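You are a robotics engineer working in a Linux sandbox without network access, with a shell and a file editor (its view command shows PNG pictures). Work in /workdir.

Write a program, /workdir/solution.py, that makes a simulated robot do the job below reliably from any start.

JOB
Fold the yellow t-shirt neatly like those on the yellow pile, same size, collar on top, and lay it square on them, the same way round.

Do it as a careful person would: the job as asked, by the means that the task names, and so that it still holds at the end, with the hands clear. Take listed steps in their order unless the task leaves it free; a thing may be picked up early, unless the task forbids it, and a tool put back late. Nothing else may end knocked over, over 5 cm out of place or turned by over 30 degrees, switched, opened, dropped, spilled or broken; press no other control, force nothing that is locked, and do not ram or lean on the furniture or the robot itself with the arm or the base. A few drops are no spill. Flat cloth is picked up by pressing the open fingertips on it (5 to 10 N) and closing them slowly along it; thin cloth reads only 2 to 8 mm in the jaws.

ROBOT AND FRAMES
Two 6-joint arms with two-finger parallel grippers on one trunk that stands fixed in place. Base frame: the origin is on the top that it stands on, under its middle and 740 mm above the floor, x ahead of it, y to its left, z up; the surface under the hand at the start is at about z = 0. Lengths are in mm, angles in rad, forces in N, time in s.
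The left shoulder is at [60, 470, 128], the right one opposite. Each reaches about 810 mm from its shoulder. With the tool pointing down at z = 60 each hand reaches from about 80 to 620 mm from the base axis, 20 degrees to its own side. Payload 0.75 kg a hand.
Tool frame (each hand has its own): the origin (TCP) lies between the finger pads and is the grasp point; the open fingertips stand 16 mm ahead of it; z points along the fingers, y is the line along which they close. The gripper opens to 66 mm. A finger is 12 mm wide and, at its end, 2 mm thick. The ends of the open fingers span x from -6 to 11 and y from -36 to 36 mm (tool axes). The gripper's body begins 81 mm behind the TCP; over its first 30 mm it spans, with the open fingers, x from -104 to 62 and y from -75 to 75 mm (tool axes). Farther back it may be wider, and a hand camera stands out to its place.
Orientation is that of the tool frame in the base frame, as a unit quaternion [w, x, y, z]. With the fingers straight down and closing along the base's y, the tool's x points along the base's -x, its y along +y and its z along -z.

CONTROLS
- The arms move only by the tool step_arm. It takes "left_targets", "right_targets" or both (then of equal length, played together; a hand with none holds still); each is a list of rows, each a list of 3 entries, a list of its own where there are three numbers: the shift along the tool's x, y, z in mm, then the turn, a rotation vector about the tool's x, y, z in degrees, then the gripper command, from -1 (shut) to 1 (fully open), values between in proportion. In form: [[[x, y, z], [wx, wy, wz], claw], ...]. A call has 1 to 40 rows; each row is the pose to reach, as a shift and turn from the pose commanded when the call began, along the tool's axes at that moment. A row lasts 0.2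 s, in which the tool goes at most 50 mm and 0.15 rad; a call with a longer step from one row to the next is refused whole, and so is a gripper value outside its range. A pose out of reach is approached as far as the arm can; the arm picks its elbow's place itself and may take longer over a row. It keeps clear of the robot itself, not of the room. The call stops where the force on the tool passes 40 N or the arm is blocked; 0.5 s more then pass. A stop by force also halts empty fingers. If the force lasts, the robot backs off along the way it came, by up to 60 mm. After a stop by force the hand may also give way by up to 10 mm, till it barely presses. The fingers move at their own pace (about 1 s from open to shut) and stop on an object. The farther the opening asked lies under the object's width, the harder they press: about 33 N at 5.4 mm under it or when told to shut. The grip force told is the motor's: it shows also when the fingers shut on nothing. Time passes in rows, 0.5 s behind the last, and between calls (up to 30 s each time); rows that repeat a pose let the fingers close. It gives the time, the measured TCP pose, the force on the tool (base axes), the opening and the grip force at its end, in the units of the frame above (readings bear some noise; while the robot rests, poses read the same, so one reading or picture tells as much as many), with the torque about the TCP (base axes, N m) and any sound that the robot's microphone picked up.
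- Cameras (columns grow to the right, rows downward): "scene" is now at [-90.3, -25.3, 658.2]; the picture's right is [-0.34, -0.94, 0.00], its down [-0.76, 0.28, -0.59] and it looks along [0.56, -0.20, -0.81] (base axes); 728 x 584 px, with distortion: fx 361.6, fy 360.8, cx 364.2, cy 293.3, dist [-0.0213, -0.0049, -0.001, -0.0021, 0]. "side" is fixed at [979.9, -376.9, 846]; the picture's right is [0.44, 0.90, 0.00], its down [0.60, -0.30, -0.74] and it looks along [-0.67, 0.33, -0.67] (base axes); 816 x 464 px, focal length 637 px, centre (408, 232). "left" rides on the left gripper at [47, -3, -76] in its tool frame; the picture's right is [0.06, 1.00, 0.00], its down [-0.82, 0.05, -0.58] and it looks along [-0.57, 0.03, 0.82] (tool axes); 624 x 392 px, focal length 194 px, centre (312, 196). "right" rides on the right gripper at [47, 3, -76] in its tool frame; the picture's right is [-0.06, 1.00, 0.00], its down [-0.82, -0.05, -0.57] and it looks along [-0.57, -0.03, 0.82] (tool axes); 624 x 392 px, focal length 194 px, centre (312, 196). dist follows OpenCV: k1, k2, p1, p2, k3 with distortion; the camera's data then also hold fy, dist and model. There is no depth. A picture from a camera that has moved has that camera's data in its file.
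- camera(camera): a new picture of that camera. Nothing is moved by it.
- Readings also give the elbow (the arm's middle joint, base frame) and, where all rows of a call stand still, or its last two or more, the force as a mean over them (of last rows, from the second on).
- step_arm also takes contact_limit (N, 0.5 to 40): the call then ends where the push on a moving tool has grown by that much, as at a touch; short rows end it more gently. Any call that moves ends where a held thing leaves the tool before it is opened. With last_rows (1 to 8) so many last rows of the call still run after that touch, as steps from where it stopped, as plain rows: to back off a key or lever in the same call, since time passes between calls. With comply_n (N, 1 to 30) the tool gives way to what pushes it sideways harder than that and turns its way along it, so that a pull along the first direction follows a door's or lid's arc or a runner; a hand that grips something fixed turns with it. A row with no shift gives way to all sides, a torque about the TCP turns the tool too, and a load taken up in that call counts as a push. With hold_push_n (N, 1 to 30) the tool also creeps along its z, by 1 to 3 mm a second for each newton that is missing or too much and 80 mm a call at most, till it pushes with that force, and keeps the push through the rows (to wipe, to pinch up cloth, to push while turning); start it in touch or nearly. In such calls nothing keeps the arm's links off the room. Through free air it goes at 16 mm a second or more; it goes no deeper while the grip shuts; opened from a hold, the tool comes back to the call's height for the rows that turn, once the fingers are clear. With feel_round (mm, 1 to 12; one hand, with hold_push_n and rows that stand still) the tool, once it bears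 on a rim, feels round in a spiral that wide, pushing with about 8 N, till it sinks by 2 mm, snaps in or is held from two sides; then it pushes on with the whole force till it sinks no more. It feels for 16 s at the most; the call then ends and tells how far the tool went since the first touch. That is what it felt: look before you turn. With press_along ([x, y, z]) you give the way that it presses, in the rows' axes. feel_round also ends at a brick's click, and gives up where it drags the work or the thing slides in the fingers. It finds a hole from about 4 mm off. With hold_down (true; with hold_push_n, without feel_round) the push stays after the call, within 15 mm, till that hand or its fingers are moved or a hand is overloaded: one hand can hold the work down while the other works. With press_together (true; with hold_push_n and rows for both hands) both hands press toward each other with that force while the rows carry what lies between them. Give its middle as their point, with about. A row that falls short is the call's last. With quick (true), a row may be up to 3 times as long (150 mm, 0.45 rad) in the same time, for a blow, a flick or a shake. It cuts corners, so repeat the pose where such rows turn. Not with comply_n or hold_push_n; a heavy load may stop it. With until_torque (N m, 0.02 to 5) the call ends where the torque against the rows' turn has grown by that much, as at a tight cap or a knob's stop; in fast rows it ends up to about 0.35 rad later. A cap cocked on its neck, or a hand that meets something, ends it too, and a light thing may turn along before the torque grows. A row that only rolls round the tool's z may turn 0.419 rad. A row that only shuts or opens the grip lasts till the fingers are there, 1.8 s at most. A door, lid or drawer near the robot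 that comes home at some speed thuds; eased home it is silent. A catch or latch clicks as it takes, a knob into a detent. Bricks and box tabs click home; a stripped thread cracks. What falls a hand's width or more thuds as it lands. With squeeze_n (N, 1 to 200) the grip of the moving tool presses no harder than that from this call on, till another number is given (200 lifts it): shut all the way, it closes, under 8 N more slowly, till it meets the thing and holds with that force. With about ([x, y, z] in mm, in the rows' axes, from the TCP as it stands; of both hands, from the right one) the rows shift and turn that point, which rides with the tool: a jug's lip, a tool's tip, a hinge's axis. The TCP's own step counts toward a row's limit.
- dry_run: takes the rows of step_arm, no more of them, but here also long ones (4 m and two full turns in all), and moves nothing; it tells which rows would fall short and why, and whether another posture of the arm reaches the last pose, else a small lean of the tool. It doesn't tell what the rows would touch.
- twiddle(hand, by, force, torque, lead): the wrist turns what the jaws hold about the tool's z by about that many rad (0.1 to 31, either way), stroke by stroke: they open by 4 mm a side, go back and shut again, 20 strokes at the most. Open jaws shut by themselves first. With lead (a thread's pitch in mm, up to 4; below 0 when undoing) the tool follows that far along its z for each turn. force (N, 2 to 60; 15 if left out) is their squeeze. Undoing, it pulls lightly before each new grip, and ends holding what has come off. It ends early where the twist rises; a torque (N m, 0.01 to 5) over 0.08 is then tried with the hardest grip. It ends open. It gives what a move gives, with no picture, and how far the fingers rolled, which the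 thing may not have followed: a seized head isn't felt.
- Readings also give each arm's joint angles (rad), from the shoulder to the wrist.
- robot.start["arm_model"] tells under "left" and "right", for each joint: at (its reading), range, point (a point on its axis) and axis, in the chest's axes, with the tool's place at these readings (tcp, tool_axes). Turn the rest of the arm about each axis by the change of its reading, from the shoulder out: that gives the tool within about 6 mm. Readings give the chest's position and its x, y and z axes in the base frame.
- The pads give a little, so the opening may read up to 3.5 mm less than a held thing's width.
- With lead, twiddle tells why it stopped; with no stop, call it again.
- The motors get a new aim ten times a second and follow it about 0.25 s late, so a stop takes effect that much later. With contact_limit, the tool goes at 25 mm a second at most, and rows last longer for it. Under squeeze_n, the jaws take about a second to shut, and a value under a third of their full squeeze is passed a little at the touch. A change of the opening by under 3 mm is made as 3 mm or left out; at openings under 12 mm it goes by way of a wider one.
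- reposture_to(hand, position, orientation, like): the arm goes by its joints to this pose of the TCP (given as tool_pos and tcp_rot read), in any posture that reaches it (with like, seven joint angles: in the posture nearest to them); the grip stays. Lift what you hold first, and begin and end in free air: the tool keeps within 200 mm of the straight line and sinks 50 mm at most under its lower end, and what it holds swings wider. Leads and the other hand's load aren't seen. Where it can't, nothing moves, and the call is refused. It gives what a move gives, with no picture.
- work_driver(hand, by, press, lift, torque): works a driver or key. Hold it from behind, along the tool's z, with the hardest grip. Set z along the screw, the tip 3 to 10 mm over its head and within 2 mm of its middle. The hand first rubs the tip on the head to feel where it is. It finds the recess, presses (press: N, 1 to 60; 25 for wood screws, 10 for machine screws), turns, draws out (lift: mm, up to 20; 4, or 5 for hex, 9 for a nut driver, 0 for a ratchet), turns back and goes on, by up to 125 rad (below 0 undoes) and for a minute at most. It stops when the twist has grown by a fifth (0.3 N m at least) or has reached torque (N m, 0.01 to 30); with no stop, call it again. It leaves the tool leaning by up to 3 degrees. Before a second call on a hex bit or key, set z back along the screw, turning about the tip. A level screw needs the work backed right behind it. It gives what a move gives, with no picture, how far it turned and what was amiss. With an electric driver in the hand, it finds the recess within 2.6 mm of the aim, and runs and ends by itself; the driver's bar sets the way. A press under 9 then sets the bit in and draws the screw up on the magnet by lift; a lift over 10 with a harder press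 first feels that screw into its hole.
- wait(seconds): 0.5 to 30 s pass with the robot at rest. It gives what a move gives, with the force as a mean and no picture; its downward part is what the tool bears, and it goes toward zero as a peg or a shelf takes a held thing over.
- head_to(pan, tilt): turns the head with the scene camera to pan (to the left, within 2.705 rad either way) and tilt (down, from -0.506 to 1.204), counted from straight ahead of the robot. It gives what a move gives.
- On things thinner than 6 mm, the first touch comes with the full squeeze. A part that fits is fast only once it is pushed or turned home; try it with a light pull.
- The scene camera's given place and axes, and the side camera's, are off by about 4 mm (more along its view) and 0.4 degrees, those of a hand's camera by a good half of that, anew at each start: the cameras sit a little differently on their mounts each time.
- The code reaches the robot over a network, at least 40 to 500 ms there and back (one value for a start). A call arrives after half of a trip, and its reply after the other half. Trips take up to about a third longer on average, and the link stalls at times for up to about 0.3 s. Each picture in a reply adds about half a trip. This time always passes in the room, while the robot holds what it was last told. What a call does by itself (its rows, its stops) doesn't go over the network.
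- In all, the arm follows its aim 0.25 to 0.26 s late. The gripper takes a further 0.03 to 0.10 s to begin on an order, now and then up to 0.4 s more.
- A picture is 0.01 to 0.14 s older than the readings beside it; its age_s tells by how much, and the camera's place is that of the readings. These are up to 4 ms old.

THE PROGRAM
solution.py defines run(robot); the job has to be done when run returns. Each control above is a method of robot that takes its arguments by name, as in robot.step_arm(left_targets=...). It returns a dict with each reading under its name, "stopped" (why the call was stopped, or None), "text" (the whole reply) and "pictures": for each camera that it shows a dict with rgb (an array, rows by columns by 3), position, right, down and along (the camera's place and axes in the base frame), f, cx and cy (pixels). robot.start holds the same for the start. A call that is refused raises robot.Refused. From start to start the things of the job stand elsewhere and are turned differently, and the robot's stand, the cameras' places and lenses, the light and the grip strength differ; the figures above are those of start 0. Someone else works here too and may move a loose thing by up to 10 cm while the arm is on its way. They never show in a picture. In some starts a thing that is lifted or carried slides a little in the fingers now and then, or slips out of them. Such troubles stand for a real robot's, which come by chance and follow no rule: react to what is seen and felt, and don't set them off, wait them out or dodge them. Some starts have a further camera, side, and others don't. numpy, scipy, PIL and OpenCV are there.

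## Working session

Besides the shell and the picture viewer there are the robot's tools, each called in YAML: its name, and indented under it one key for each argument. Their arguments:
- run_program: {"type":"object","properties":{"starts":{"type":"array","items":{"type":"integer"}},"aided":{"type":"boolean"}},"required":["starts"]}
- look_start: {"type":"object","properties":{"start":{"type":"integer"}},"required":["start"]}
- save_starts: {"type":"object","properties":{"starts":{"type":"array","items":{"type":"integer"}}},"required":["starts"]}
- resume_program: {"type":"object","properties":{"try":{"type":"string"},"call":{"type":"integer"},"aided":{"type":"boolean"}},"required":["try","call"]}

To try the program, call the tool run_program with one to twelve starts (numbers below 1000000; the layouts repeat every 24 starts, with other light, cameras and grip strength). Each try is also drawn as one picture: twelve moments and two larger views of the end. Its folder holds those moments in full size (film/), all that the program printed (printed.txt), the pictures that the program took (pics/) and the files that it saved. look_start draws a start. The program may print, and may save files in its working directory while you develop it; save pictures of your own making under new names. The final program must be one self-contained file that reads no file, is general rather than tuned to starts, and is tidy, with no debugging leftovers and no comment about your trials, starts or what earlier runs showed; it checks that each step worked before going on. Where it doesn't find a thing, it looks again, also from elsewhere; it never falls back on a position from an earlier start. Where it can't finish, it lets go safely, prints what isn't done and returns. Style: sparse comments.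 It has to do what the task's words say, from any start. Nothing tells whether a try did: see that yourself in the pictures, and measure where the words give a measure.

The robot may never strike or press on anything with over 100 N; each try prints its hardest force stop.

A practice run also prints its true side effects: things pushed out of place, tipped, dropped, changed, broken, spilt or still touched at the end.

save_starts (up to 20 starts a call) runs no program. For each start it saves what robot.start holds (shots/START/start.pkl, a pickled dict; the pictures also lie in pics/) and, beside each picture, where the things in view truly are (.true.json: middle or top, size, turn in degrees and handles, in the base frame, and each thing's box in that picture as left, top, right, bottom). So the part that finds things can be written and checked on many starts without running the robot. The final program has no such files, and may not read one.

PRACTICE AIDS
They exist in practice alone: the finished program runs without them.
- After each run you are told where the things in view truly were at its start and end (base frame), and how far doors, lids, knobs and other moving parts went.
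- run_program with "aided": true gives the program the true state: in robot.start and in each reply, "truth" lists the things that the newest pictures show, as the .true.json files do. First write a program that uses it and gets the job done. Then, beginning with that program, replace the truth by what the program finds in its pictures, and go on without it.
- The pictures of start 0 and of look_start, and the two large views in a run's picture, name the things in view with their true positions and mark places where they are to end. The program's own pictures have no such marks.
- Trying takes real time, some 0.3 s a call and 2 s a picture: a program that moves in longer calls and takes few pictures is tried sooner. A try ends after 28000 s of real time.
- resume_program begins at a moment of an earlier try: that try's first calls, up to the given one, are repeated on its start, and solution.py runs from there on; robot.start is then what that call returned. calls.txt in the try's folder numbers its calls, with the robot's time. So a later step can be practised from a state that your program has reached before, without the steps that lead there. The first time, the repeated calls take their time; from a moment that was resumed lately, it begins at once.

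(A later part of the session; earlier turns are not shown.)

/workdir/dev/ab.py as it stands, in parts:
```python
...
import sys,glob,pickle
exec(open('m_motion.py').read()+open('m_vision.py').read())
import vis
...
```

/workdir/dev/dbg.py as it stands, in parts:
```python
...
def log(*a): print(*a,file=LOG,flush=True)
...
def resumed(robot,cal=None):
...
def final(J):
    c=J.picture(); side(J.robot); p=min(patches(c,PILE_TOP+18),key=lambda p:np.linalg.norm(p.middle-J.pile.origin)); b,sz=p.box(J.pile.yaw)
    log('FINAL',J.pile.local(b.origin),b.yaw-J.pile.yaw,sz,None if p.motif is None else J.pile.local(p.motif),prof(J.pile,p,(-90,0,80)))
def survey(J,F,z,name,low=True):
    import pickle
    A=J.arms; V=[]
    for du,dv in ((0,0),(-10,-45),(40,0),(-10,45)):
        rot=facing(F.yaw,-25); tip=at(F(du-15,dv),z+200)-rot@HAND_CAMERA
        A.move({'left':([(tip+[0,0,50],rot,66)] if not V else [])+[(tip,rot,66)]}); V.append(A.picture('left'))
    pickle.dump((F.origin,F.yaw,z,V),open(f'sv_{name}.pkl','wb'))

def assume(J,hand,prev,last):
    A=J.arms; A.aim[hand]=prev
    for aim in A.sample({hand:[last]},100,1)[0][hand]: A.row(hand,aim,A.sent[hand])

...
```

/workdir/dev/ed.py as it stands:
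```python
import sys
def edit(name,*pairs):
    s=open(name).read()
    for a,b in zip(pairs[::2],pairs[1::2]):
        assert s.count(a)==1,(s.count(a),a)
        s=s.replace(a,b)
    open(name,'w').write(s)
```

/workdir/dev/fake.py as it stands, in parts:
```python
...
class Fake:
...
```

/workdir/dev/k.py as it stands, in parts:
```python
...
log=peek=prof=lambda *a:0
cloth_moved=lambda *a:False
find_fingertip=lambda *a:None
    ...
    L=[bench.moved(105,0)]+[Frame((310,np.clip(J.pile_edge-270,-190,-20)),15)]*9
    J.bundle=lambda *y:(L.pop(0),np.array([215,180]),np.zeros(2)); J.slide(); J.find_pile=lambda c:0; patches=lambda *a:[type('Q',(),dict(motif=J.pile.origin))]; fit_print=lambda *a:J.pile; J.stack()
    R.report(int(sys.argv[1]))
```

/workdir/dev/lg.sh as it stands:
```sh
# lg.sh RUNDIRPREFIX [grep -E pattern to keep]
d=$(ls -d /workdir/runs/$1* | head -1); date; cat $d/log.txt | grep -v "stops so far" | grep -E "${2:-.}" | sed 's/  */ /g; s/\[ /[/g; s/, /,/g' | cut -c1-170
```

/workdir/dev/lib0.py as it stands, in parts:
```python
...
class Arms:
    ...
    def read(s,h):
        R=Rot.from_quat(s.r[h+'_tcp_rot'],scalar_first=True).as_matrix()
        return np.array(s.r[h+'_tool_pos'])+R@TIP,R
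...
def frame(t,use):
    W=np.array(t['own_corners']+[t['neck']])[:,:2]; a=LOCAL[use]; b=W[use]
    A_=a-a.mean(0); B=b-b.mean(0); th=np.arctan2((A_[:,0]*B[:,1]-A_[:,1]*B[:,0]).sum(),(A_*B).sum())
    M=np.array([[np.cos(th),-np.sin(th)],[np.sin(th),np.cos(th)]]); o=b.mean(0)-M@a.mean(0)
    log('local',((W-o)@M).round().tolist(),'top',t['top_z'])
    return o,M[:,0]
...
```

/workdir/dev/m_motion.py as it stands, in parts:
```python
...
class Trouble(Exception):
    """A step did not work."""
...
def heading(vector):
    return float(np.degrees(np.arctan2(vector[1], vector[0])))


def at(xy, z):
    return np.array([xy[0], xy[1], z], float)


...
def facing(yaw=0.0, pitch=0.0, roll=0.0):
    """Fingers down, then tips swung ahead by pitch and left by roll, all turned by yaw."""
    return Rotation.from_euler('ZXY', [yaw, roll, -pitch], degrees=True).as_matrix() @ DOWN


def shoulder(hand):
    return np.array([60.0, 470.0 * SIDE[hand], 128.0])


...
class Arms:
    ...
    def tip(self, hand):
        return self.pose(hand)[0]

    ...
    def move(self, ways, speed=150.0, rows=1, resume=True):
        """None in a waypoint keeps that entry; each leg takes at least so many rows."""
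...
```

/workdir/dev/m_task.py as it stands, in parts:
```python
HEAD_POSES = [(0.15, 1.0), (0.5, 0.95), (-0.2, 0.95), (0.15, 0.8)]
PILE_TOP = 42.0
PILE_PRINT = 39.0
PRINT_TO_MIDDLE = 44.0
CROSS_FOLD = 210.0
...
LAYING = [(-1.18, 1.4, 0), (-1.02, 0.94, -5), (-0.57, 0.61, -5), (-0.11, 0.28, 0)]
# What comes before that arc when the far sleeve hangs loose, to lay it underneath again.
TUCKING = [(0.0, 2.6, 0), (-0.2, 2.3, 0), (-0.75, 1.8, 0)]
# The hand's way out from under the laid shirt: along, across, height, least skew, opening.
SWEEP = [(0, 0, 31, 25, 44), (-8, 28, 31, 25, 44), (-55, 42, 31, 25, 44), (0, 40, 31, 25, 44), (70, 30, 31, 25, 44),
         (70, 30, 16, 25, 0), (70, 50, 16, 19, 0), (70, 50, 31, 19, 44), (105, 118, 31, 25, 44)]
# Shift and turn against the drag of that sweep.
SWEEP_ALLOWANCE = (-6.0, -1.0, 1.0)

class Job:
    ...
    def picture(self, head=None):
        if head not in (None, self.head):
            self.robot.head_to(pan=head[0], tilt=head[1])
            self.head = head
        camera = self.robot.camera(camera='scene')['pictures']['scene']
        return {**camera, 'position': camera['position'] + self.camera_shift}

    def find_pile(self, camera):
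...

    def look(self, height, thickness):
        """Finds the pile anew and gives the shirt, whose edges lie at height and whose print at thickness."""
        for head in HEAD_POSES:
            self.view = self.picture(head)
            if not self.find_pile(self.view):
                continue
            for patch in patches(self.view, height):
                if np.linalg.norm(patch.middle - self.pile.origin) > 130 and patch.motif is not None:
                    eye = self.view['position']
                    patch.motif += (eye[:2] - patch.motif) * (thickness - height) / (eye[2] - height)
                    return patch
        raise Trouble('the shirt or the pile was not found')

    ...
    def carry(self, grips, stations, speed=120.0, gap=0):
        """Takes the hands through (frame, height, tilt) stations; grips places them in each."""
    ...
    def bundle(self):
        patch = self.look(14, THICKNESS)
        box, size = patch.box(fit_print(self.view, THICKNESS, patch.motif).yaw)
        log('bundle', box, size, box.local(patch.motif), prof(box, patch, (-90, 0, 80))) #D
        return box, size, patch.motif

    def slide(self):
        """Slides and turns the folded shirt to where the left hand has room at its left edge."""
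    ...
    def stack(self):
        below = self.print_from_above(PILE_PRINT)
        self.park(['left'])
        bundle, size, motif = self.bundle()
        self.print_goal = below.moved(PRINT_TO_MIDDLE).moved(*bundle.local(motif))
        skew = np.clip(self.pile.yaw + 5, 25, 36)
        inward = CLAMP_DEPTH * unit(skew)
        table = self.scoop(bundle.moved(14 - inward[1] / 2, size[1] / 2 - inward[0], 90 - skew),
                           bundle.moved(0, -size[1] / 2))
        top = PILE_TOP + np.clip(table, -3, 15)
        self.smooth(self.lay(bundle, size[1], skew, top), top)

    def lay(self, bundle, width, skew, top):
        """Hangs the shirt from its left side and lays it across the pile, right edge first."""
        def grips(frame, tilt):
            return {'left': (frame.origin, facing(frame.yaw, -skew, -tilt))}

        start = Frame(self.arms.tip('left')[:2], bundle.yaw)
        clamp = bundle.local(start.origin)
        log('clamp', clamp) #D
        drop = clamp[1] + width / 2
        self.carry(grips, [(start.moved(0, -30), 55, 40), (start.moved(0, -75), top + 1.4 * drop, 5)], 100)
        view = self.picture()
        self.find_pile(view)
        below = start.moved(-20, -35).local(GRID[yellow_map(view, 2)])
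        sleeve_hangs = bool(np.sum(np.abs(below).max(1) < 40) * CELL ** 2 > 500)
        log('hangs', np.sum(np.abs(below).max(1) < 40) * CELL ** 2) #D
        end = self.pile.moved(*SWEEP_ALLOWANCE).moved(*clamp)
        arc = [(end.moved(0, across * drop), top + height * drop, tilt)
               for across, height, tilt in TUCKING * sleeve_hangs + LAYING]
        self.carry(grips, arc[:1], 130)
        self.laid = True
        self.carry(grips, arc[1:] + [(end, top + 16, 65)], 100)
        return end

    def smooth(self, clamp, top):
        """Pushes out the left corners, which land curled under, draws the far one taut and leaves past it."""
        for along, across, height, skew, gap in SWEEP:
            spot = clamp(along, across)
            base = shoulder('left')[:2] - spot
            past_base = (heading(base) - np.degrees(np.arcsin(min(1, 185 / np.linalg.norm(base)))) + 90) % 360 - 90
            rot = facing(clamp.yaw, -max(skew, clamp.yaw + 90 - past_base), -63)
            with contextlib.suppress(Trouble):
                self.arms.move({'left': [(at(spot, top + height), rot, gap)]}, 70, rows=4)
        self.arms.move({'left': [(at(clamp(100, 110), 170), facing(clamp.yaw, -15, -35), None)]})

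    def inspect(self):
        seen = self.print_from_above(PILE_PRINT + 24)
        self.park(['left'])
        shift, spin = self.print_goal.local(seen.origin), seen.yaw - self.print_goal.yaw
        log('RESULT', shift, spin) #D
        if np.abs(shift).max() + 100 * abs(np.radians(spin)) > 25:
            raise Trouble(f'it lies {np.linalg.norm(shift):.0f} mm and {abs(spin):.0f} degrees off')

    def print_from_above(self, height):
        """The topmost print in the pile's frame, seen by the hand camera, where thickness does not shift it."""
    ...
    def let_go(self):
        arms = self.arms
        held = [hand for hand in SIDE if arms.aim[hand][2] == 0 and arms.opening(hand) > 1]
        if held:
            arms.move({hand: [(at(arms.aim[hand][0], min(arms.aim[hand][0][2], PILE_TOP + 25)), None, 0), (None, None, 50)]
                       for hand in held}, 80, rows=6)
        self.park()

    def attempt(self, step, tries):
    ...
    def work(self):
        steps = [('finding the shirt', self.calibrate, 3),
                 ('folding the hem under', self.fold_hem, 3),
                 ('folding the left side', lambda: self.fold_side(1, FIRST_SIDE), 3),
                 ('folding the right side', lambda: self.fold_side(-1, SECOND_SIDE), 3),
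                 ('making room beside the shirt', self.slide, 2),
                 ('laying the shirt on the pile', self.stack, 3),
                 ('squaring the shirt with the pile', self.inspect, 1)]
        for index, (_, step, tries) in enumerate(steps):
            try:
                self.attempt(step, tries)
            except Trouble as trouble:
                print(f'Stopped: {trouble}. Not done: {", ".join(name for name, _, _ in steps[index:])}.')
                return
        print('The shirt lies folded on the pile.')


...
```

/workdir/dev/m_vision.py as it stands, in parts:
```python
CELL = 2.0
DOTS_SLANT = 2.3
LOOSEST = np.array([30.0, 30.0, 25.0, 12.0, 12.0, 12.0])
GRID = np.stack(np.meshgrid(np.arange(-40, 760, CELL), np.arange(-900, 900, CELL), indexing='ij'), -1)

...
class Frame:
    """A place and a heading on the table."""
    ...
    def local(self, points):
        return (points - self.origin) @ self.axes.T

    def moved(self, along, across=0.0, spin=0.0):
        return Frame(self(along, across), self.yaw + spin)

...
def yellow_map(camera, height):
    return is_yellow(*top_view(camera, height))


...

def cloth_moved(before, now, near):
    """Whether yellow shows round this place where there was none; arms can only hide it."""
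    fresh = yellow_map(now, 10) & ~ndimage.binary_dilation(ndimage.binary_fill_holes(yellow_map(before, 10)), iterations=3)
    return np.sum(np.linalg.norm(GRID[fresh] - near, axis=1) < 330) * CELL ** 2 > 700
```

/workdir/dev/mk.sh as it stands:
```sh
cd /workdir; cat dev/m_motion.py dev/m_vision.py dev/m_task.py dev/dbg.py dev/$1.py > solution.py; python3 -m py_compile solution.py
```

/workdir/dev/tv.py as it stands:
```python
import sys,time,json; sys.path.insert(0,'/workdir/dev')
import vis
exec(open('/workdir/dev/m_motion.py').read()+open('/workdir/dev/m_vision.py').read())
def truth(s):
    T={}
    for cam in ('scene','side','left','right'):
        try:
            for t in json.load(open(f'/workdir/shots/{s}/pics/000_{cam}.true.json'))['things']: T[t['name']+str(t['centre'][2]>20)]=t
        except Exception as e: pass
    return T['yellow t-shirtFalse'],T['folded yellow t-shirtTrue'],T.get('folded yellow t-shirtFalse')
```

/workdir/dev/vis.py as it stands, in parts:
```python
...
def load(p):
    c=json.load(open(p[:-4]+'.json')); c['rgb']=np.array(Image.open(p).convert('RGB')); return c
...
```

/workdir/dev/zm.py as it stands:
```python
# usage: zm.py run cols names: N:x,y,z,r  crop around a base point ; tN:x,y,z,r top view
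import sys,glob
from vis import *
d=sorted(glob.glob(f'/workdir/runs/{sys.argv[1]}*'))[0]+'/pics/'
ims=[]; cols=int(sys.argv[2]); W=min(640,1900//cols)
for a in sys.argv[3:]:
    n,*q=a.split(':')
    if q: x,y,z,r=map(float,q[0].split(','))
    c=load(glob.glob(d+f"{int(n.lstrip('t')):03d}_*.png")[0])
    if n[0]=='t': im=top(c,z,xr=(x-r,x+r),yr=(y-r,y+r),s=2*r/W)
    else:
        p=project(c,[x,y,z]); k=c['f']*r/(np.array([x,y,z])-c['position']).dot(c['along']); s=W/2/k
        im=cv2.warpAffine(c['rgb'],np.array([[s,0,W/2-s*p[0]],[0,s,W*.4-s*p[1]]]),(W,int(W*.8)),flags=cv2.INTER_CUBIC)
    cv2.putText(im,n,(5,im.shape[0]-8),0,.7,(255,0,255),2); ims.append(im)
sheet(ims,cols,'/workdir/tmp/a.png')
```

View /workdir/tmp/a.png

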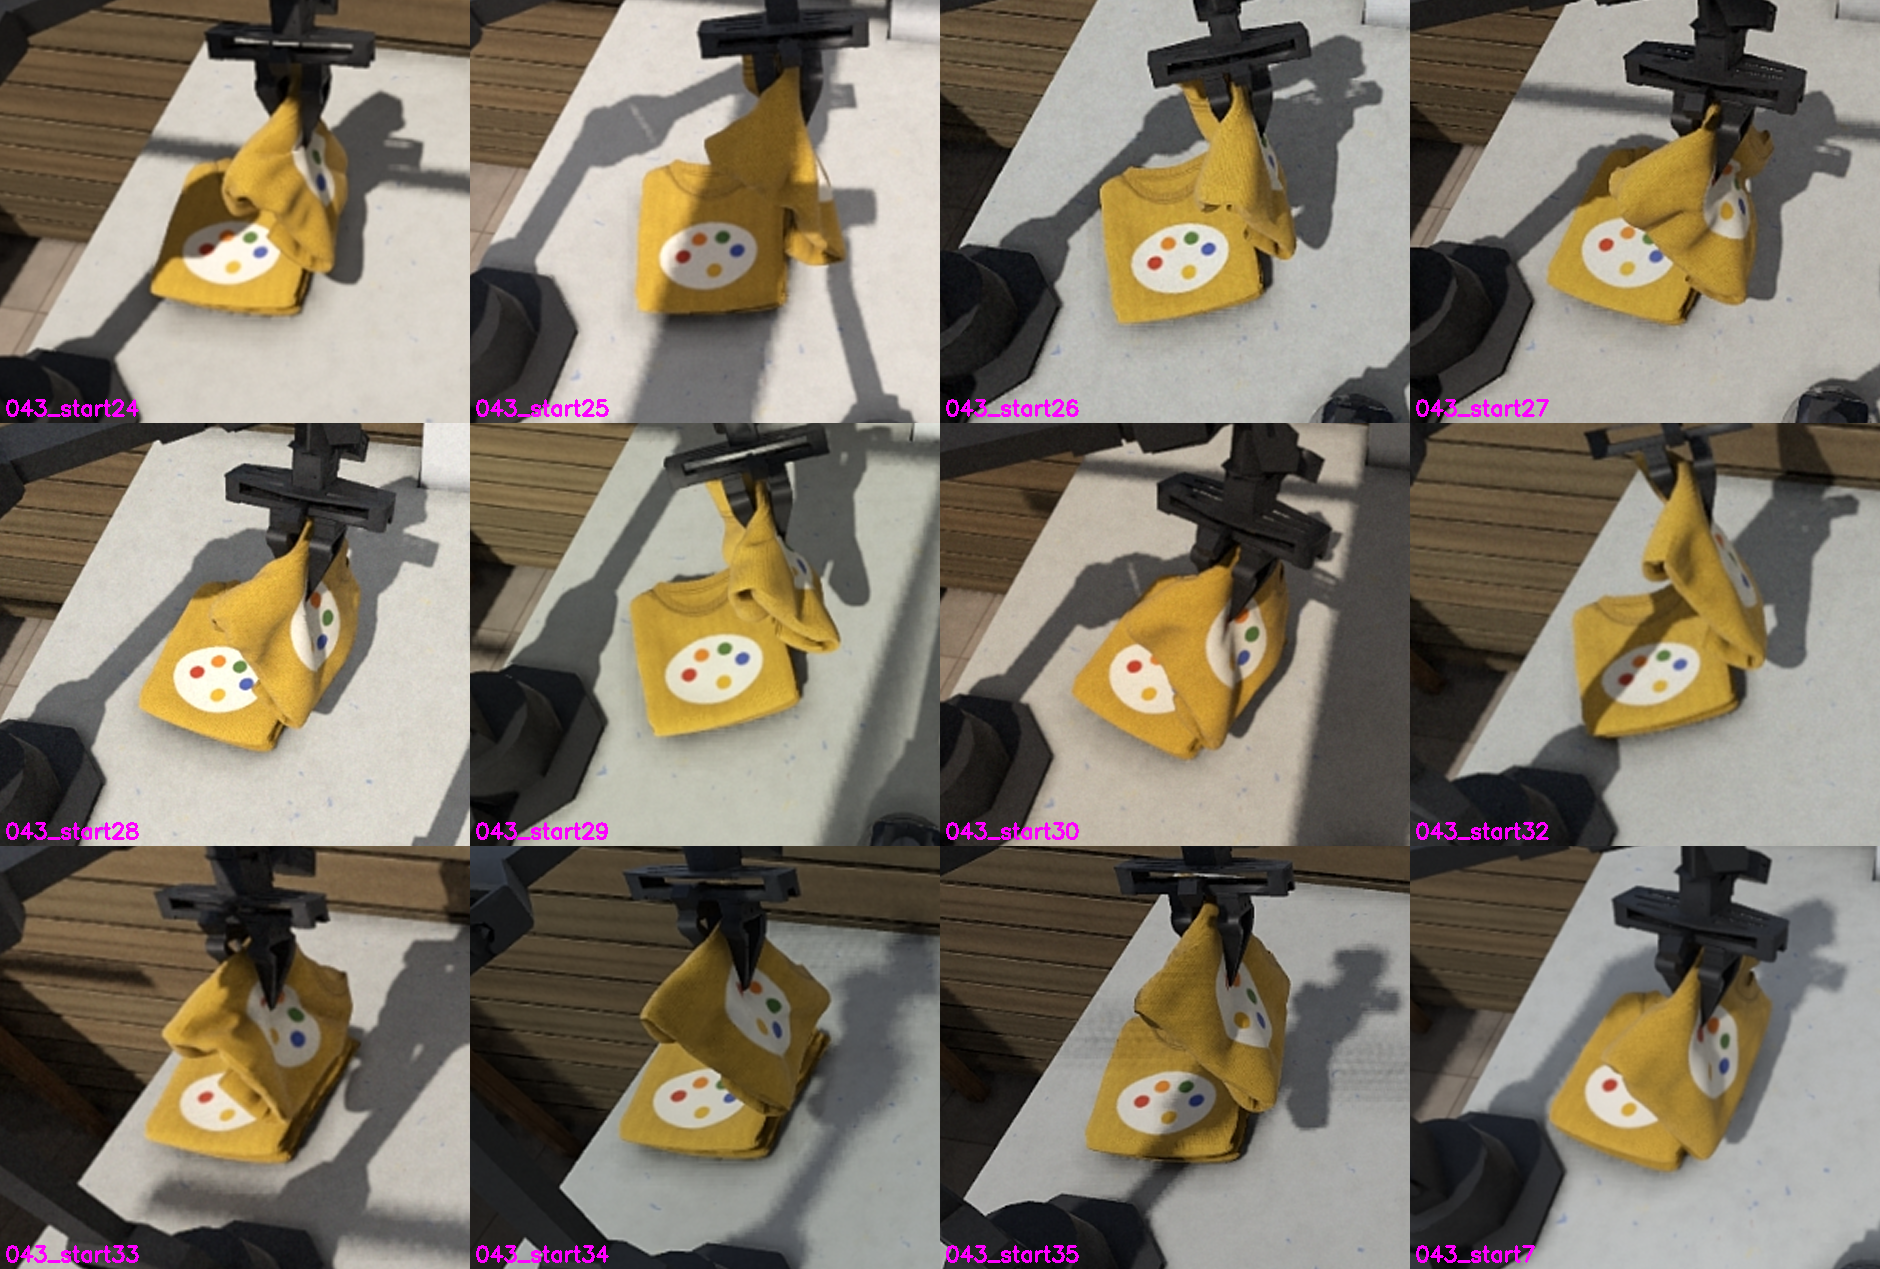

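```bash
cd /workdir/dev; python3 - <<'E'
from ed import edit
s=open('m_task.py').read()
i=s.index("    def lay("); j=s.index("    def inspect(")
s=s[:i]+'''    def lay(self, bundle, width, skew, top):
        """Hangs the shirt from its left side and lays it across the pile, right edge first."""
        def grips(frame, tilt):
            return {'left': (frame.origin, facing(frame.yaw, -skew, -tilt))}

        start = Frame(self.arms.tip('left')[:2], bundle.yaw)
        clamp = bundle.local(start.origin)
        log('clamp', clamp) #D
        drop = clamp[1] + width / 2
        lifted = (start.moved(0, -75), top + 1.4 * drop, 5)
        self.carry(grips, [(start.moved(0, -30), 55, 40), lifted], 100)
        view = self.picture()
        shares = LAYING
        log('hangs', area_near(yellow_map(view, 2), start(-20, -32), 45)) #D
        if area_near(yellow_map(view, 2), start(-20, -32), 45) > 600:
            shares = TUCKING + LAYING
            lifted = (lifted[0], top + TUCKING[0][1] * drop, 0)
            self.carry(grips, [lifted])
        for _ in range(3):
            view = self.see_pile()
            end = self.pile.moved(*SWEEP_ALLOWANCE).moved(*clamp)
            arc = [(end.moved(0, across * drop), top + height * drop, tilt) for across, height, tilt in shares]
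            self.carry(grips, arc[:1], 130)
            if not pile_moved(view, self.picture(), self.pile):
                self.laid = True
                self.carry(grips, arc[1:] + [(end, top + 16, 65)], 100)
                return end
            self.carry(grips, [lifted], 130)
        raise Trouble('the pile does not stay in its place')

    def smooth(self, clamp, top):
        """Pushes out the left corners, which land curled under, draws the far one taut and leaves past it."""
        def swing(spot, skew):
            base = shoulder('left')[:2] - spot
            past_base = (heading(base) - np.degrees(np.arcsin(min(1, 185 / np.linalg.norm(base)))) + 90) % 360 - 90
            return max(0, clamp.yaw + 90 - skew - past_base)

        for along, across, height, skew, gap in SWEEP:
            while along < 0 and swing(clamp(along, across), skew) > 25:
                along += 4
            spot = clamp(along, across)
            rot = facing(clamp.yaw - swing(spot, skew), -skew, -63)
            with contextlib.suppress(Trouble):
                self.arms.move({'left': [(at(spot, top + height), rot, gap)]}, 70, rows=4)
        self.arms.move({'left': [(at(clamp(100, 110), 170), facing(clamp.yaw, -15, -35), None)]})

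'''+s[j:]
open('m_task.py','w').write(s)
edit('m_task.py',"    def look(self, height",'''    def see_pile(self):
        for head in [self.head] + HEAD_POSES:
            view = self.picture(head)
            if self.find_pile(view):
                return view
        raise Trouble('the pile was not found')

    def look(self, height''',
"(-55, 42, 31, 25, 44), (0, 40, 31, 25, 44)","(-50, 39, 31, 25, 44), (0, 38, 31, 25, 44)",
"(-6.0, -1.0, 1.0)","(-6.0, -2.0, 3.0)")
edit('m_vision.py',"def cloth_moved(",'''def area_near(cells, place, radius):
    return np.sum(np.linalg.norm(GRID[cells] - place, axis=1) < radius) * CELL ** 2


def cloth_moved(''',"    return np.sum(np.linalg.norm(GRID[fresh] - near, axis=1) < 330) * CELL ** 2 > 700\n",'''    return area_near(fresh, near, 330) > 700


def pile_moved(before, now, pile):
    """Whether the pile's near left corner, which a shirt hanging at its right leaves in view, has changed."""
    changed = ndimage.binary_opening(yellow_map(before, PILE_PRINT) ^ yellow_map(now, PILE_PRINT))
    return area_near(changed, pile(-95, 62), 55) > 600
''',"DOTS_SLANT = 2.3\n","DOTS_SLANT = 2.3\nPILE_PRINT = 39.0\n")
edit('m_task.py',"PILE_PRINT = 39.0\n","")
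E
cat > t2.py <<'E'
import sys,glob,pickle
exec(open('fake.py').read()); log=lambda *a:0
for d in sorted(sum([glob.glob(f'../runs/{a}*') for a in sys.argv[1:]],[])):
    V=[pickle.load(open(f,'rb')) for f in sorted(glob.glob(d+'/view*.pkl'))]
    J=Job(Fake(0)); J.find_pile([c for n,c,P in V if n=='look'][-1]); P0=J.pile
    n,c,P=[v for v in V if v[0]=='lay'][0]; ok=J.find_pile(c)
    S=sorted(glob.glob(d+'/pics/*scene.png')); k=[i for i,p in enumerate(S) if np.array_equal(vis.load(p)['rgb'],c['rgb'])][-1]
    now={**c,'rgb':vis.load(S[k+1])['rgb']}; a=yellow_map(c,39)
    ch=lambda c2:area_near(ndimage.binary_opening(a^yellow_map(c2,39)),J.pile(-95,62),55)
    H=Frame(P['left'][0][:2],17)
    print(d[8:],ok,P0.local(J.pile.origin),round(J.pile.yaw-P0.yaw,1),ch(now),[ch({**now,'position':c['position']+at(s,0)}) for s in ((10,0),(0,-10),(-10,0))],area_near(yellow_map(c,2),H(-20,43),45))
E
python3 t2.py 041 042 043; sed -n 93,99p ../runs/041_start7/calls.txt; bash lg.sh 041_start7 "^(pile|bundle|scoop|park|lay|clamp)" | tail -n 14 | cut -c1-150; ls -t *.py | head -20
```

```text
041_start0 True [-0. -0.] -0.2 0.0 [np.float64(1168.0), np.float64(1088.0), np.float64(1152.0)] 0.0
041_start1 True [-0. -0.] 0.0 0.0 [np.float64(1320.0), np.float64(932.0), np.float64(1336.0)] 0.0
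041_start11 True [-0. -0.] -0.0 0.0 [np.float64(1268.0), np.float64(1016.0), np.float64(1256.0)] 0.0
041_start29 True [0. 0.] 0.1 0.0 [np.float64(1596.0), np.float64(792.0), np.float64(1672.0)] 0.0
041_start3 True [0. 0.] 0.0 0.0 [np.float64(1048.0), np.float64(1184.0), np.float64(988.0)] 0.0
041_start4 True [-0.  0.] 0.1 0.0 [np.float64(1044.0), np.float64(1232.0), np.float64(972.0)] 0.0
041_start7 False [0. 0.] 0.0 0.0 [np.float64(0.0), np.float64(0.0), np.float64(0.0)] 1784.0
041_start8 True [ 0. -0.] 0.0 0.0 [np.float64(1460.0), np.float64(724.0), np.float64(1732.0)] 0.0
042_start24 True [-0. -0.] 0.1 0.0 [np.float64(1124.0), np.float64(1128.0), np.float64(1272.0)] 0.0
042_start25 True [-0.  0.] 0.1 0.0 [np.float64(1328.0), np.float64(960.0), np.float64(1336.0)] 0.0
042_start26 True [0. 0.] 0.1 0.0 [np.float64(1496.0), np.float64(808.0), np.float64(1560.0)] 0.0
042_start27 True [ 0. -0.] -0.1 0.0 [np.float64(1052.0), np.float64(1264.0), np.float64(996.0)] 0.0
042_start28 True [0. 0.] -0.0 0.0 [np.float64(1016.0), np.float64(1232.0), np.float64(964.0)] 0.0
042_start30 True [-0.  0.] 0.1 0.0 [np.float64(920.0), np.float64(1528.0), np.float64(952.0)] 0.0
042_start31 True [-0. -0.] 0.0 0.0 [np.float64(996.0), np.float64(1328.0), np.float64(928.0)] 0.0
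042_start32 True [-0.  0.] 0.6 0.0 [np.float64(1628.0), np.float64(840.0), np.float64(1520.0)] 0.0
042_start33 False [0. 0.] 0.0 2432.0 [np.float64(2696.0), np.float64(3144.0), np.float64(2524.0)] 0.0
042_start34 False [0. 0.] 0.0 3080.0 [np.float64(2980.0), np.float64(2912.0), np.float64(3364.0)] 0.0
042_start35 True [0. 0.] 0.2 0.0 [np.float64(1252.0), np.float64(1028.0), np.float64(1212.0)] 0.0
042_start5 True [ 0. -0.] 0.0 0.0 [np.float64(1596.0), np.float64(760.0), np.float64(1708.0)] 0.0
043_start24 True [-0. -1.] 0.1 0.0 [np.float64(1136.0), np.float64(1160.0), np.float64(1244.0)] 0.0
043_start25 False [0. 0.] 0.0 0.0 [np.float64(0.0), np.float64(0.0), np.float64(0.0)] 0.0
043_start26 True [0. 0.] 0.1 0.0 [np.float64(1468.0), np.float64(800.0), np.float64(1608.0)] 0.0
043_start27 True [0. 0.] 0.1 0.0 [np.float64(1056.0), np.float64(1240.0), np.float64(1000.0)] 0.0
043_start28 True [ 0. -0.] -0.1 0.0 [np.float64(1008.0), np.float64(1248.0), np.float64(944.0)] 0.0
043_start29 True [0. 0.] 0.1 0.0 [np.float64(1588.0), np.float64(800.0), np.float64(1688.0)] 0.0
043_start30 True [ 0. -0.] -0.0 0.0 [np.float64(888.0), np.float64(1504.0), np.float64(912.0)] 0.0
043_start32 True [-0.  0.] 0.6 0.0 [np.float64(1620.0), np.float64(860.0), np.float64(1564.0)] 0.0
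043_start33 False [0. 0.] 0.0 2136.0 [np.float64(2468.0), np.float64(3116.0), np.float64(2220.0)] 0.0
043_start34 False [0. 0.] 0.0 2784.0 [np.float64(2992.0), np.float64(3328.0), np.float64(2908.0)] 0.0
043_start35 True [0. 0.] 0.3 0.0 [np.float64(1260.0), np.float64(1032.0), np.float64(1224.0)] 0.0
043_start7 True [0. 0.] 0.0 0.0 [np.float64(1004.0), np.float64(1316.0), np.float64(916.0)] 0.0
93 144.1 s step_arm
94 146.6 s step_arm
95 148.3 s step_arm
96 153.6 s step_arm
97 153.7 s camera
98 157.0 s step_arm
99 157.1 s camera
scoop t130.6 w871 | l [311 27 43] e[-2 -1 5] F[2 0 5] op 65.9 0 
scoop t148.3 w1002 | l [300 -53 14] e[-2 -6 8] F[8 -19 4] op 7.6 12 
park t153.6 w1051 | r [290 -300 290] e[-2 2 0] F[-9 -6 -10] op 37.4 0 
clamp [-6.8 24.9]
lay t157.0 w1093 | l [321 -129 215] e[0 -1 -1] F[16 -27 7] op 7.6 12 
pile <[237.5 301.9] -9.9> (<[222.4 295.9] -9.9>,array([210.1,181.2])) 188.0
lay t160.9 w1135 | l [209 181 215] e[2 -2 0] F[10 -14 3] op 7.6 12 
lay t166.0 w1193 | l [219 325 59] e[2 -1 3] F[3 -1 4] op 7.6 12 
park t184.2 w1356 | l [290 300 290] e[-2 1 0] F[1 -1 -7] op 36.4 0 
park t185.6 w1367 | l [290 300 290] e[-2 1 1] F[2 -1 -5] op 36.4 0 | r [290 -300 290] e[0 2 1] F[-2 -1 0] op 37.4 0 
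park t189.3 w1397 | l [290 300 290] e[-1 1 -1] F[2 1 -6] op 36.4 0 
park t190.7 w1408 | l [290 300 290] e[-1 0 0] F[2 0 -5] op 36.4 0 | r [290 -300 290] e[0 2 1] F[-1 -1 -1] op 37.4 0 
park t194.6 w1435 | l [290 300 290] e[-1 1 -1] F[2 0 -6] op 36.0 0 
park t195.9 w1445 | l [290 300 290] e[-1 0 0] F[2 0 -5] op 36.0 0 | r [290 -300 290] e[0 2 1] F[-2 -1 -1] op 37.4 0 
t2.py
m_task.py
m_vision.py
fz.py
ab.py
t1.py
m_task_043.py
ed.py
m_task_042.py
wd.py
full.py
m_task_041.py
dg.py
hg.py
ph.py
sv.py
k.py
m_motion.py
g2.py
dbg.py
```

```bash
cd /workdir/dev; python3 - <<'E'
from ed import edit
s=open('m_task.py').read()
i=s.index("        start = Frame(self.arms.tip('left')[:2], bundle.yaw)"); j=s.index("    def smooth(")
s=s[:i]+'''        def arc():
            end = self.pile.moved(*SWEEP_ALLOWANCE).moved(*clamp)
            return [(end.moved(0, across * drop), top + height * drop, tilt)
                    for across, height, tilt in shares] + [(end, top + 16, 65)]

        start = Frame(self.arms.tip('left')[:2], bundle.yaw)
        clamp = bundle.local(start.origin)
        log('clamp', clamp) #D
        drop = clamp[1] + width / 2
        self.carry(grips, [(start.moved(0, -30), 55, 40), (start.moved(0, -75), top + 1.4 * drop, 5)], 100)
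        shares = LAYING
        if area_near(yellow_map(self.picture(), 2), start(-20, -32), 45) > 600:
            log('hangs') #D
            shares = TUCKING + LAYING
            self.carry(grips, [(start.moved(0, -75), *arc()[0][1:])])
        self.carry(grips, arc()[:1], 130)
        if pile_moved(self.view, self.picture(), self.pile):
            log('MOVED') #D
            self.carry(grips, [(Frame((330, self.pile.origin[1] - 320), start.yaw), *arc()[0][1:])], 130)
            if not any(self.find_pile(self.picture(head)) for head in HEAD_POSES):
                raise Trouble('the pile was not found')
            self.carry(grips, arc()[:1], 130)
        self.laid = True
        self.carry(grips, arc()[1:], 100)
        return arc()[-1][0]

'''+s[j:]
i=s.index("    def see_pile("); j=s.index("    def look(")
s=s[:i]+s[j:]
open('m_task.py','w').write(s)
E
cat > t2.py <<'E'
import sys,glob,pickle
exec(open('fake.py').read()); log=lambda *a:0
for d in sorted(sum([glob.glob(f'../runs/{a}*') for a in sys.argv[1:]],[])):
    V=[pickle.load(open(f,'rb')) for f in sorted(glob.glob(d+'/view*.pkl'))]; L=[c for n,c,P in V if n=='look']
    J=Job(Fake(0)); J.find_pile(L[0]); J.find_pile(L[-1])
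    n,c,P=[v for v in V if v[0]=='lay'][0]
    S=sorted(glob.glob(d+'/pics/*scene.png')); k=[i for i,p in enumerate(S) if np.array_equal(vis.load(p)['rgb'],c['rgb'])][-1]
    now={**c,'rgb':vis.load(S[k+1])['rgb']}; a=yellow_map(L[-1],39)
    ch=lambda c2:int(area_near(ndimage.binary_opening(a^yellow_map(c2,39)),J.pile(-95,62),55))
    print(d[17:],ch(now),min(ch({**now,'position':c['position']+at(s,0)}) for s in ((10,0),(0,-10),(-10,0))),end=' | ')
E
python3 t2.py 041 042 043; cat g2.py; grep -n "^cloth_moved" k.py; sed -i 's/^cloth_moved=lambda/pile_moved=cloth_moved=lambda/' k.py; python3 k.py 0 | paste -s
```

```text
0 0 1056 | 1 0 932 | 11 0 1016 | 29 0 800 | 3 0 988 | 4 0 964 | 7 0 896 | 8 0 712 | 24 0 1112 | 25 0 964 | 26 0 828 | 27 0 996 | 28 0 952 | 30 0 844 | 31 0 924 | 32 0 980 | 33 0 1092 | 34 0 1084 | 35 0 1032 | 5 0 780 | 24 0 1140 | 25 0 956 | 26 0 808 | 27 0 1004 | 28 0 936 | 29 0 780 | 30 0 824 | 32 0 988 | 33 0 1092 | 34 0 1088 | 35 0 1048 | 7 0 928 | def run(robot):
    J=resumed(robot,([-1.4,0.6,-0.5,3.6,-0.4,-4.8],[0.5,0,0,-2.5,0.1,0.7],[-0.6,-5.8])); A=J.arms
    J.pile=F=Frame((341.9,576.8),2.1).moved(10,-8,-10); end=F.moved(-3.6,26.3); drop=122
    def P(u,v,h,tilt,gap,skew=25): return at(end(u,v),42+h),facing(end.yaw,-skew,-tilt),gap
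    assume(J,'left',P(0,-.11*drop,.28*drop,0,0),P(0,0,16,65,0))
    for p,rows,pk in ((P(0,0,31,63,44),1,0),(P(0,26,31,63,44),1,1),(P(68,30,31,63,44,25),1,1),(P(68,30,16,63,0,25),4,0),(P(68,50,16,63,0,19),3,1),(P(68,50,31,63,44,19),3,0),(P(100,115,31,63,44,25),1,1)):
        A.move({'left':[p]},70,rows)
        if pk: peek(J)
    survey(J,F,75,'end')
4:cloth_moved=lambda *a:False
start 0	start 1	start 2	start 3	start 4	start 5	start 6	start 7	start 8	start 9	start 10	start 11
```

```bash
cd /workdir/dev; cat > h1.py <<'E'
def run(robot):
    global pile_moved
    J=resumed(robot,([0.3,-0.3,0.6,0.2,1.2,0.3],[-1.8,1,-1.4,3.5,2.8,-0.9],[6.4,2])); A=J.arms
    J.pile=Frame((237.5,301.9),-9.9); B=Frame((311.8,-79.6),17.6); rot=facing(-7.4,0,-60); J.head=HEAD_POSES[0]
    assume(J,'left',(np.array([298,-74,28.]),rot,0),(np.array([300,-53,14.]),rot,0))
    CAMS.update(lay=['side','scene']); pile_moved=lambda *a:True
    carry=J.carry
    def split(g,st,*a,**k):
        for s in ([st] if len(st)<3 else [[x] for x in st]): carry(g,s,*a,**k)
    J.carry=split; CAMS.update(split=['side','scene'])
    J.smooth(J.lay(B,195.9,25,43),43); final(J); survey(J,J.pile,75,'end')
E
bash mk.sh h1; grep -h "^lay" ../runs/04[123]*/log.txt | awk '{print $NF}' | paste -s
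```

```text
16	15	15	29	28	27	13	12	12	32	31	31	14	13	13	31	29	28	12	12	12	10	10	9	22	22	22	29	28	27	32	30	31	14	14	14	31	30	29	19	19	18	25	24	24	21	21	21	20	20	19	15	15	15	20	21	20	20	19	19	22	22	22	16	16	16	30	30	29	28	28	27	17	17	17	30	30	30	16	17	16	8	8	9	20	21	21	16	15	16	13	13	12	16	17	16
```

resume_program:
  try: "041_start7"
  call: 96
  aided: true

```text
start 7: the program ran to its end; ended at 208 s after 59 calls; force stops 0; side effects: none; picture: runs/044_start7/film.png
truly, at the start (base frame, mm): yellow t-shirt middle [445.0, -106.0, 2.0], its own corners (two of the hem, then the upper outer ends) [[203.0, 45.0, 2.0], [225.0, -288.0, 3.0], [574.0, -350.0, 2.0], [543.0, 153.0, 4.0]], the middle of its top edge [647.0, -93.0, 2.0], 100% lying open; wooden chest middle [324.0, -455.0, 39.0], turned -90.0 degrees; wooden pelvis middle [325.0, -560.0, 27.0], turned -90.0 degrees; wooden foot middle [239.0, -510.0, 17.0], turned -90.0 degrees; folded yellow t-shirt middle [244.0, 300.0, 31.0], turned -101.0 degrees; wooden foot middle [239.0, -570.0, 17.0], turned -90.0 degrees; folded yellow t-shirt middle [246.0, 293.0, 10.0], turned -102.0 degrees; figure plinth middle [295.0, -690.0, 15.0], turned -90.0 degrees; leaflet middle [588.0, -730.0, 133.0], turned -90.0 degrees; wooden thigh middle [354.0, -815.0, 51.0], turned -90.0 degrees; wooden head middle [294.0, -815.0, 32.0], turned -90.0 degrees; wooden upper arm middle [227.0, -820.0, 13.0], turned -90.0 degrees; wooden shin middle [294.0, -868.0, 47.0], turned -90.0 degrees
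truly, at the end (base frame, mm): yellow t-shirt middle [231.0, 289.0, 55.0], its own corners (two of the hem, then the upper outer ends) [[301.0, 301.0, 43.0], [268.0, 191.0, 21.0], [274.0, 262.0, 43.0], [239.0, 273.0, 49.0]], the middle of its top edge [343.0, 278.0, 43.0], 30% lying open; folded yellow t-shirt middle [244.0, 301.0, 31.0], turned -101.0 degrees; folded yellow t-shirt middle [246.0, 293.0, 10.0], turned -102.0 degrees; wooden chest middle [324.0, -455.0, 39.0], turned -90.0 degrees; wooden foot middle [239.0, -510.0, 17.0], turned -90.0 degrees; wooden pelvis middle [325.0, -560.0, 27.0], turned -90.0 degrees; wooden foot middle [239.0, -570.0, 17.0], turned -90.0 degrees
```

```bash
cd /workdir/dev; bash lg.sh 044_start7 "^(pile|split|hangs|MOVED|FINAL)" | cut -c1-130; python3 zm.py 044 5 $(ls ../runs/044*/pics | grep scene.png | tail -10 | cut -c1-3 | sed "s/$/:240,280,130,230/") $(ls ../runs/044*/pics | grep side.png | tail -10 | cut -c1-3 | sed "s/$/:240,280,150,260/")
```

```text
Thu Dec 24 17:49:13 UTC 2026
split t156.8 w872 | l [321 -129 215] e[1 0 -15] F[7 -9 -3] op 7.6 12 
hangs
split t159.4 w902 | l [321 -129 362] e[-2 -4 -16] F[0 0 -8] op 7.6 12 
split t164.0 w957 | l [228 326 362] e[3 -2 -1] F[9 -7 11] op 7.6 12 
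MOVED
split t167.9 w1001 | l [330 -18 362] e[2 1 -8] F[-14 18 -14] op 7.6 12 
pile <[237.5 302. ] -9.9> (<[222.6 296.2] -9.9>,array([210.6,181.9])) 188.0
split t172.1 w1050 | l [228 327 362] e[1 -2 -5] F[9 -6 12] op 7.6 12 
split t173.9 w1078 | l [225 302 325] e[2 1 -1] F[1 0 6] op 7.6 12 
split t175.8 w1097 | l [217 235 264] e[-1 3 -2] F[-6 9 -5] op 7.6 12 
split t177.6 w1114 | l [210 183 215] e[1 1 -2] F[2 -1 5] op 7.6 12 
split t179.1 w1130 | l [213 202 158] e[-1 0 0] F[1 -3 6] op 7.6 12 
split t181.0 w1154 | l [219 257 118] e[-1 0 -3] F[11 -12 1] op 7.6 12 
split t182.7 w1176 | l [226 313 77] e[-1 0 -2] F[11 -9 -1] op 7.6 12 
split t185.7 w1210 | l [228 327 59] e[0 0 -2] F[2 0 5] op 7.6 12 
FINAL [-16.5 -16. ] -2.0 [212.8 220.3] [-22.6 -2.2] ([(-90,-119,93),(0,-128,96),(80,-104,83)],'u',[(-70,-126,101),(0,-125,88),(70,
```

View /workdir/tmp/a.png

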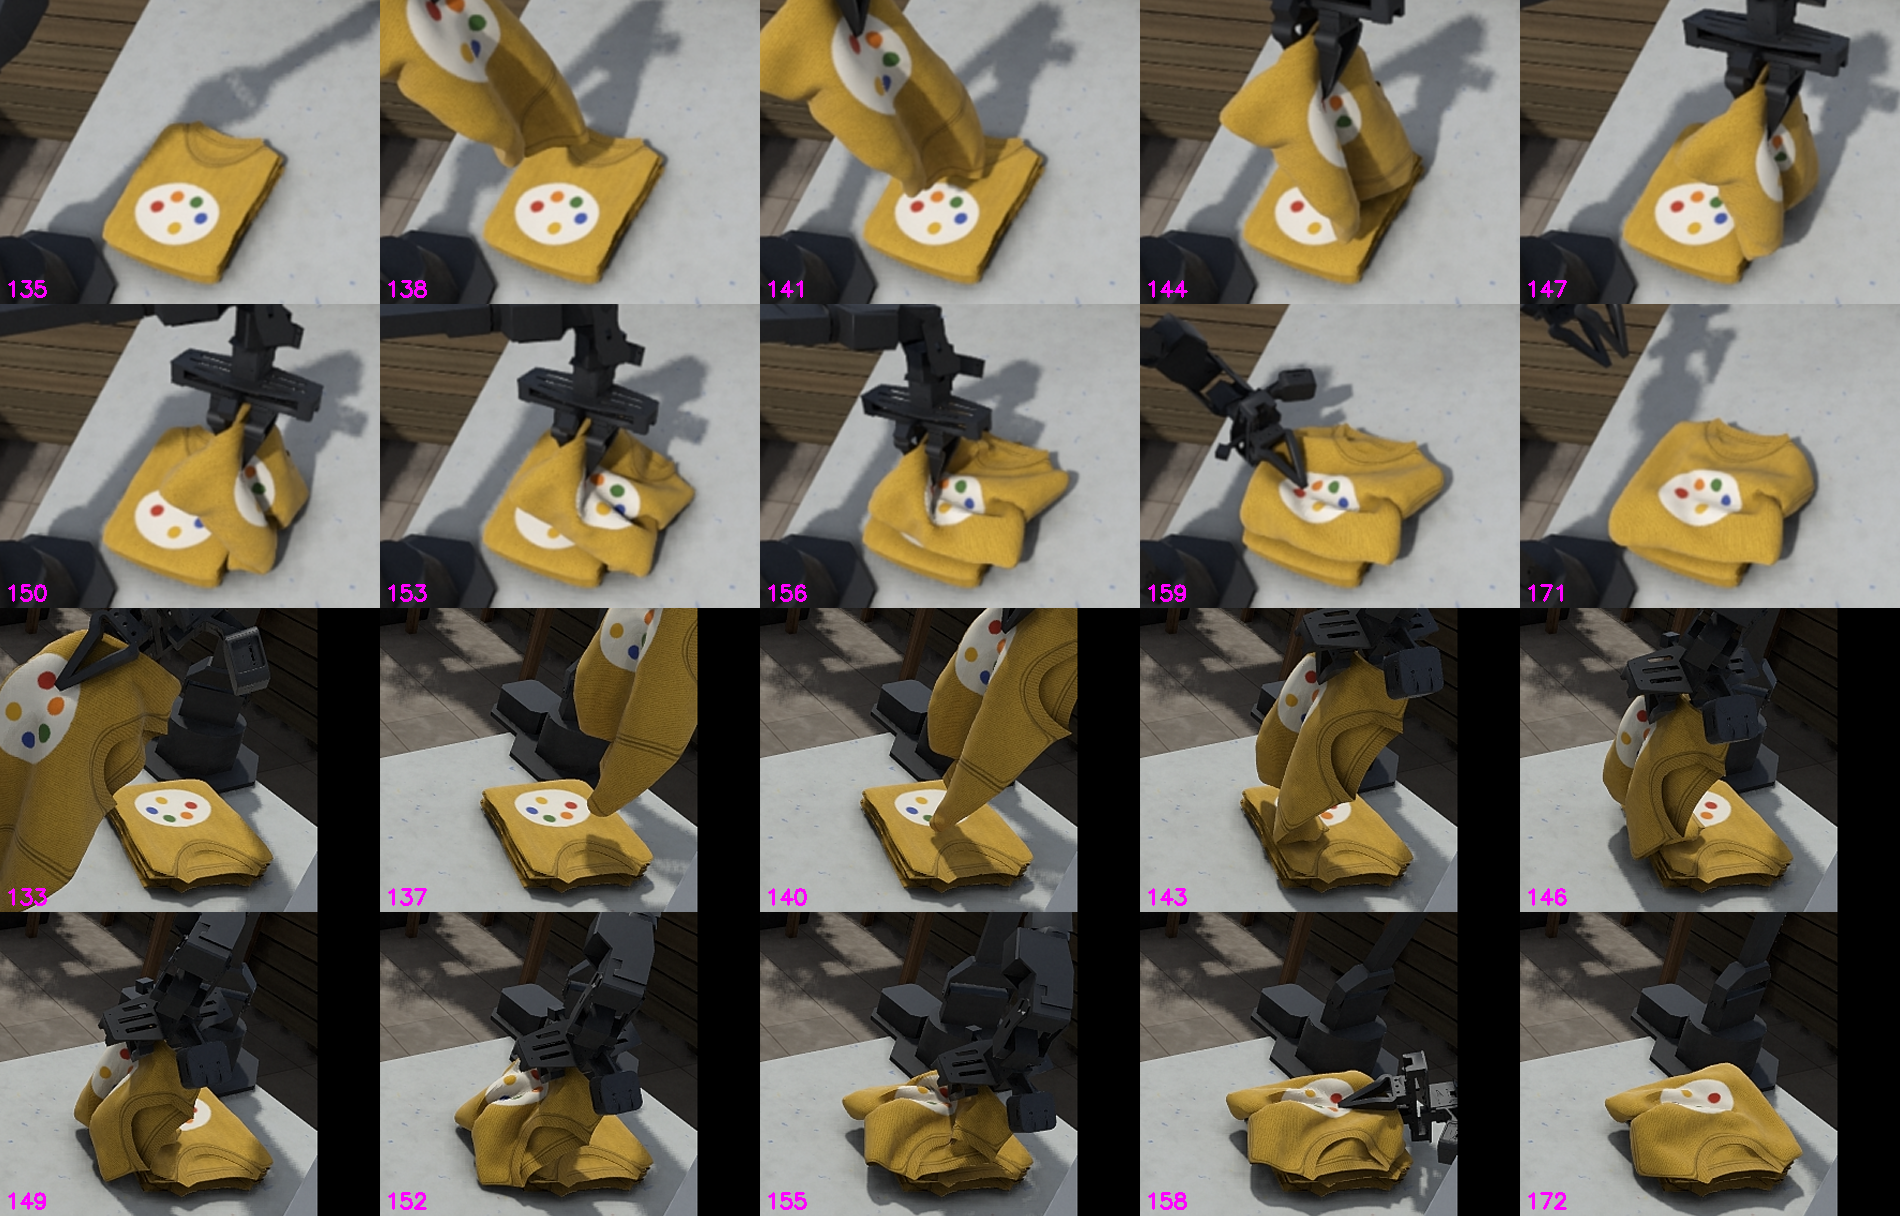

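```bash
cd /workdir/dev; python3 - <<'E'
from ed import edit
edit('m_task.py',"""# What comes before that arc when the far sleeve hangs loose, to lay it underneath again.
TUCKING = [(0.0, 2.6, 0), (-0.2, 2.3, 0), (-0.75, 1.8, 0)]
""","",
"""        def arc():
            end = self.pile.moved(*SWEEP_ALLOWANCE).moved(*clamp)
            return [(end.moved(0, across * drop), top + height * drop, tilt)
                    for across, height, tilt in shares] + [(end, top + 16, 65)]
""","""        def arc(end, level):
            return [(end.moved(0, across * drop), level + height * drop, tilt)
                    for across, height, tilt in LAYING] + [(end, level + 16, 65)]

        def approach():
            end = self.pile.moved(*SWEEP_ALLOWANCE).moved(*clamp)
            self.carry(grips, arc(end, top)[:1], 130)
            return end
""",
"""        shares = LAYING
""","",
"""            shares = TUCKING + LAYING
            self.carry(grips, [(start.moved(0, -75), *arc()[0][1:])])
        self.carry(grips, arc()[:1], 130)
""","""            end = start.moved(0, -35)
            self.carry(grips, arc(end, table)[1:], 100)
            self.smooth(end, table)
            raise Trouble('the far sleeve hung loose')
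        end = approach()
""",
"*arc()[0][1:])], 130)","top + 1.4 * drop, 0)], 130)",
"""            self.carry(grips, arc()[:1], 130)
        self.laid = True
        self.carry(grips, arc()[1:], 100)
        return arc()[-1][0]
""","""            end = approach()
        self.laid = True
        self.carry(grips, arc(end, top)[1:], 100)
        self.smooth(end, top)
""",
"def lay(self, bundle, width, skew, top):","def lay(self, bundle, width, skew, table):",
"        drop = clamp[1] + width / 2\n","        drop, top = clamp[1] + width / 2, table + PILE_TOP\n",
"""        top = PILE_TOP + np.clip(table, -3, 15)
        self.smooth(self.lay(bundle, size[1], skew, top), top)
""","""        self.lay(bundle, size[1], skew, np.clip(table, -3, 15))
""",
"""        below = self.print_from_above(PILE_PRINT)
""","""        self.slide()
        below = self.print_from_above(PILE_PRINT)
""",
"""                 ('making room beside the shirt', self.slide, 2),
""","")
E
cat > h1.py <<'E'
def run(robot):
    J=resumed(robot,([0.3,-0.3,0.6,0.2,1.2,0.3],[-1.8,1,-1.4,3.5,2.8,-0.9],[6.4,2])); A=J.arms
    J.pile=Frame((237.5,301.9),-9.9); B=Frame((311.8,-79.6),17.6); rot=facing(-7.4,0,-60); J.head=HEAD_POSES[0]
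    assume(J,'left',(np.array([298,-74,28.]),rot,0),(np.array([300,-53,14.]),rot,0))
    CAMS.update(lay=['scene'])
    try: J.lay(B,195.9,25,1.)
    except Trouble: J.let_go()
    J.attempt(J.stack,1); J.inspect(); final(J)
E
bash mk.sh h1; sed -i 's/J.slide(); J.find_pile/J.find_pile/' k.py; python3 k.py 0 7
```

```text
start 7Traceback (most recent call last):
  File "/workdir/dev/k.py", line 17, in <module>
    J.bundle=lambda *y:(L.pop(0),np.array([215,180]),np.zeros(2)); J.find_pile=lambda c:0; patches=lambda *a:[type('Q',(),dict(motif=J.pile.origin))]; fit_print=lambda *a:J.pile; J.stack()
                                                                                                                                                                                   ~~~~~~~^^
  File "<string>", line 677, in stack
  File "<string>", line 703, in lay
Trouble: the far sleeve hung loose
```

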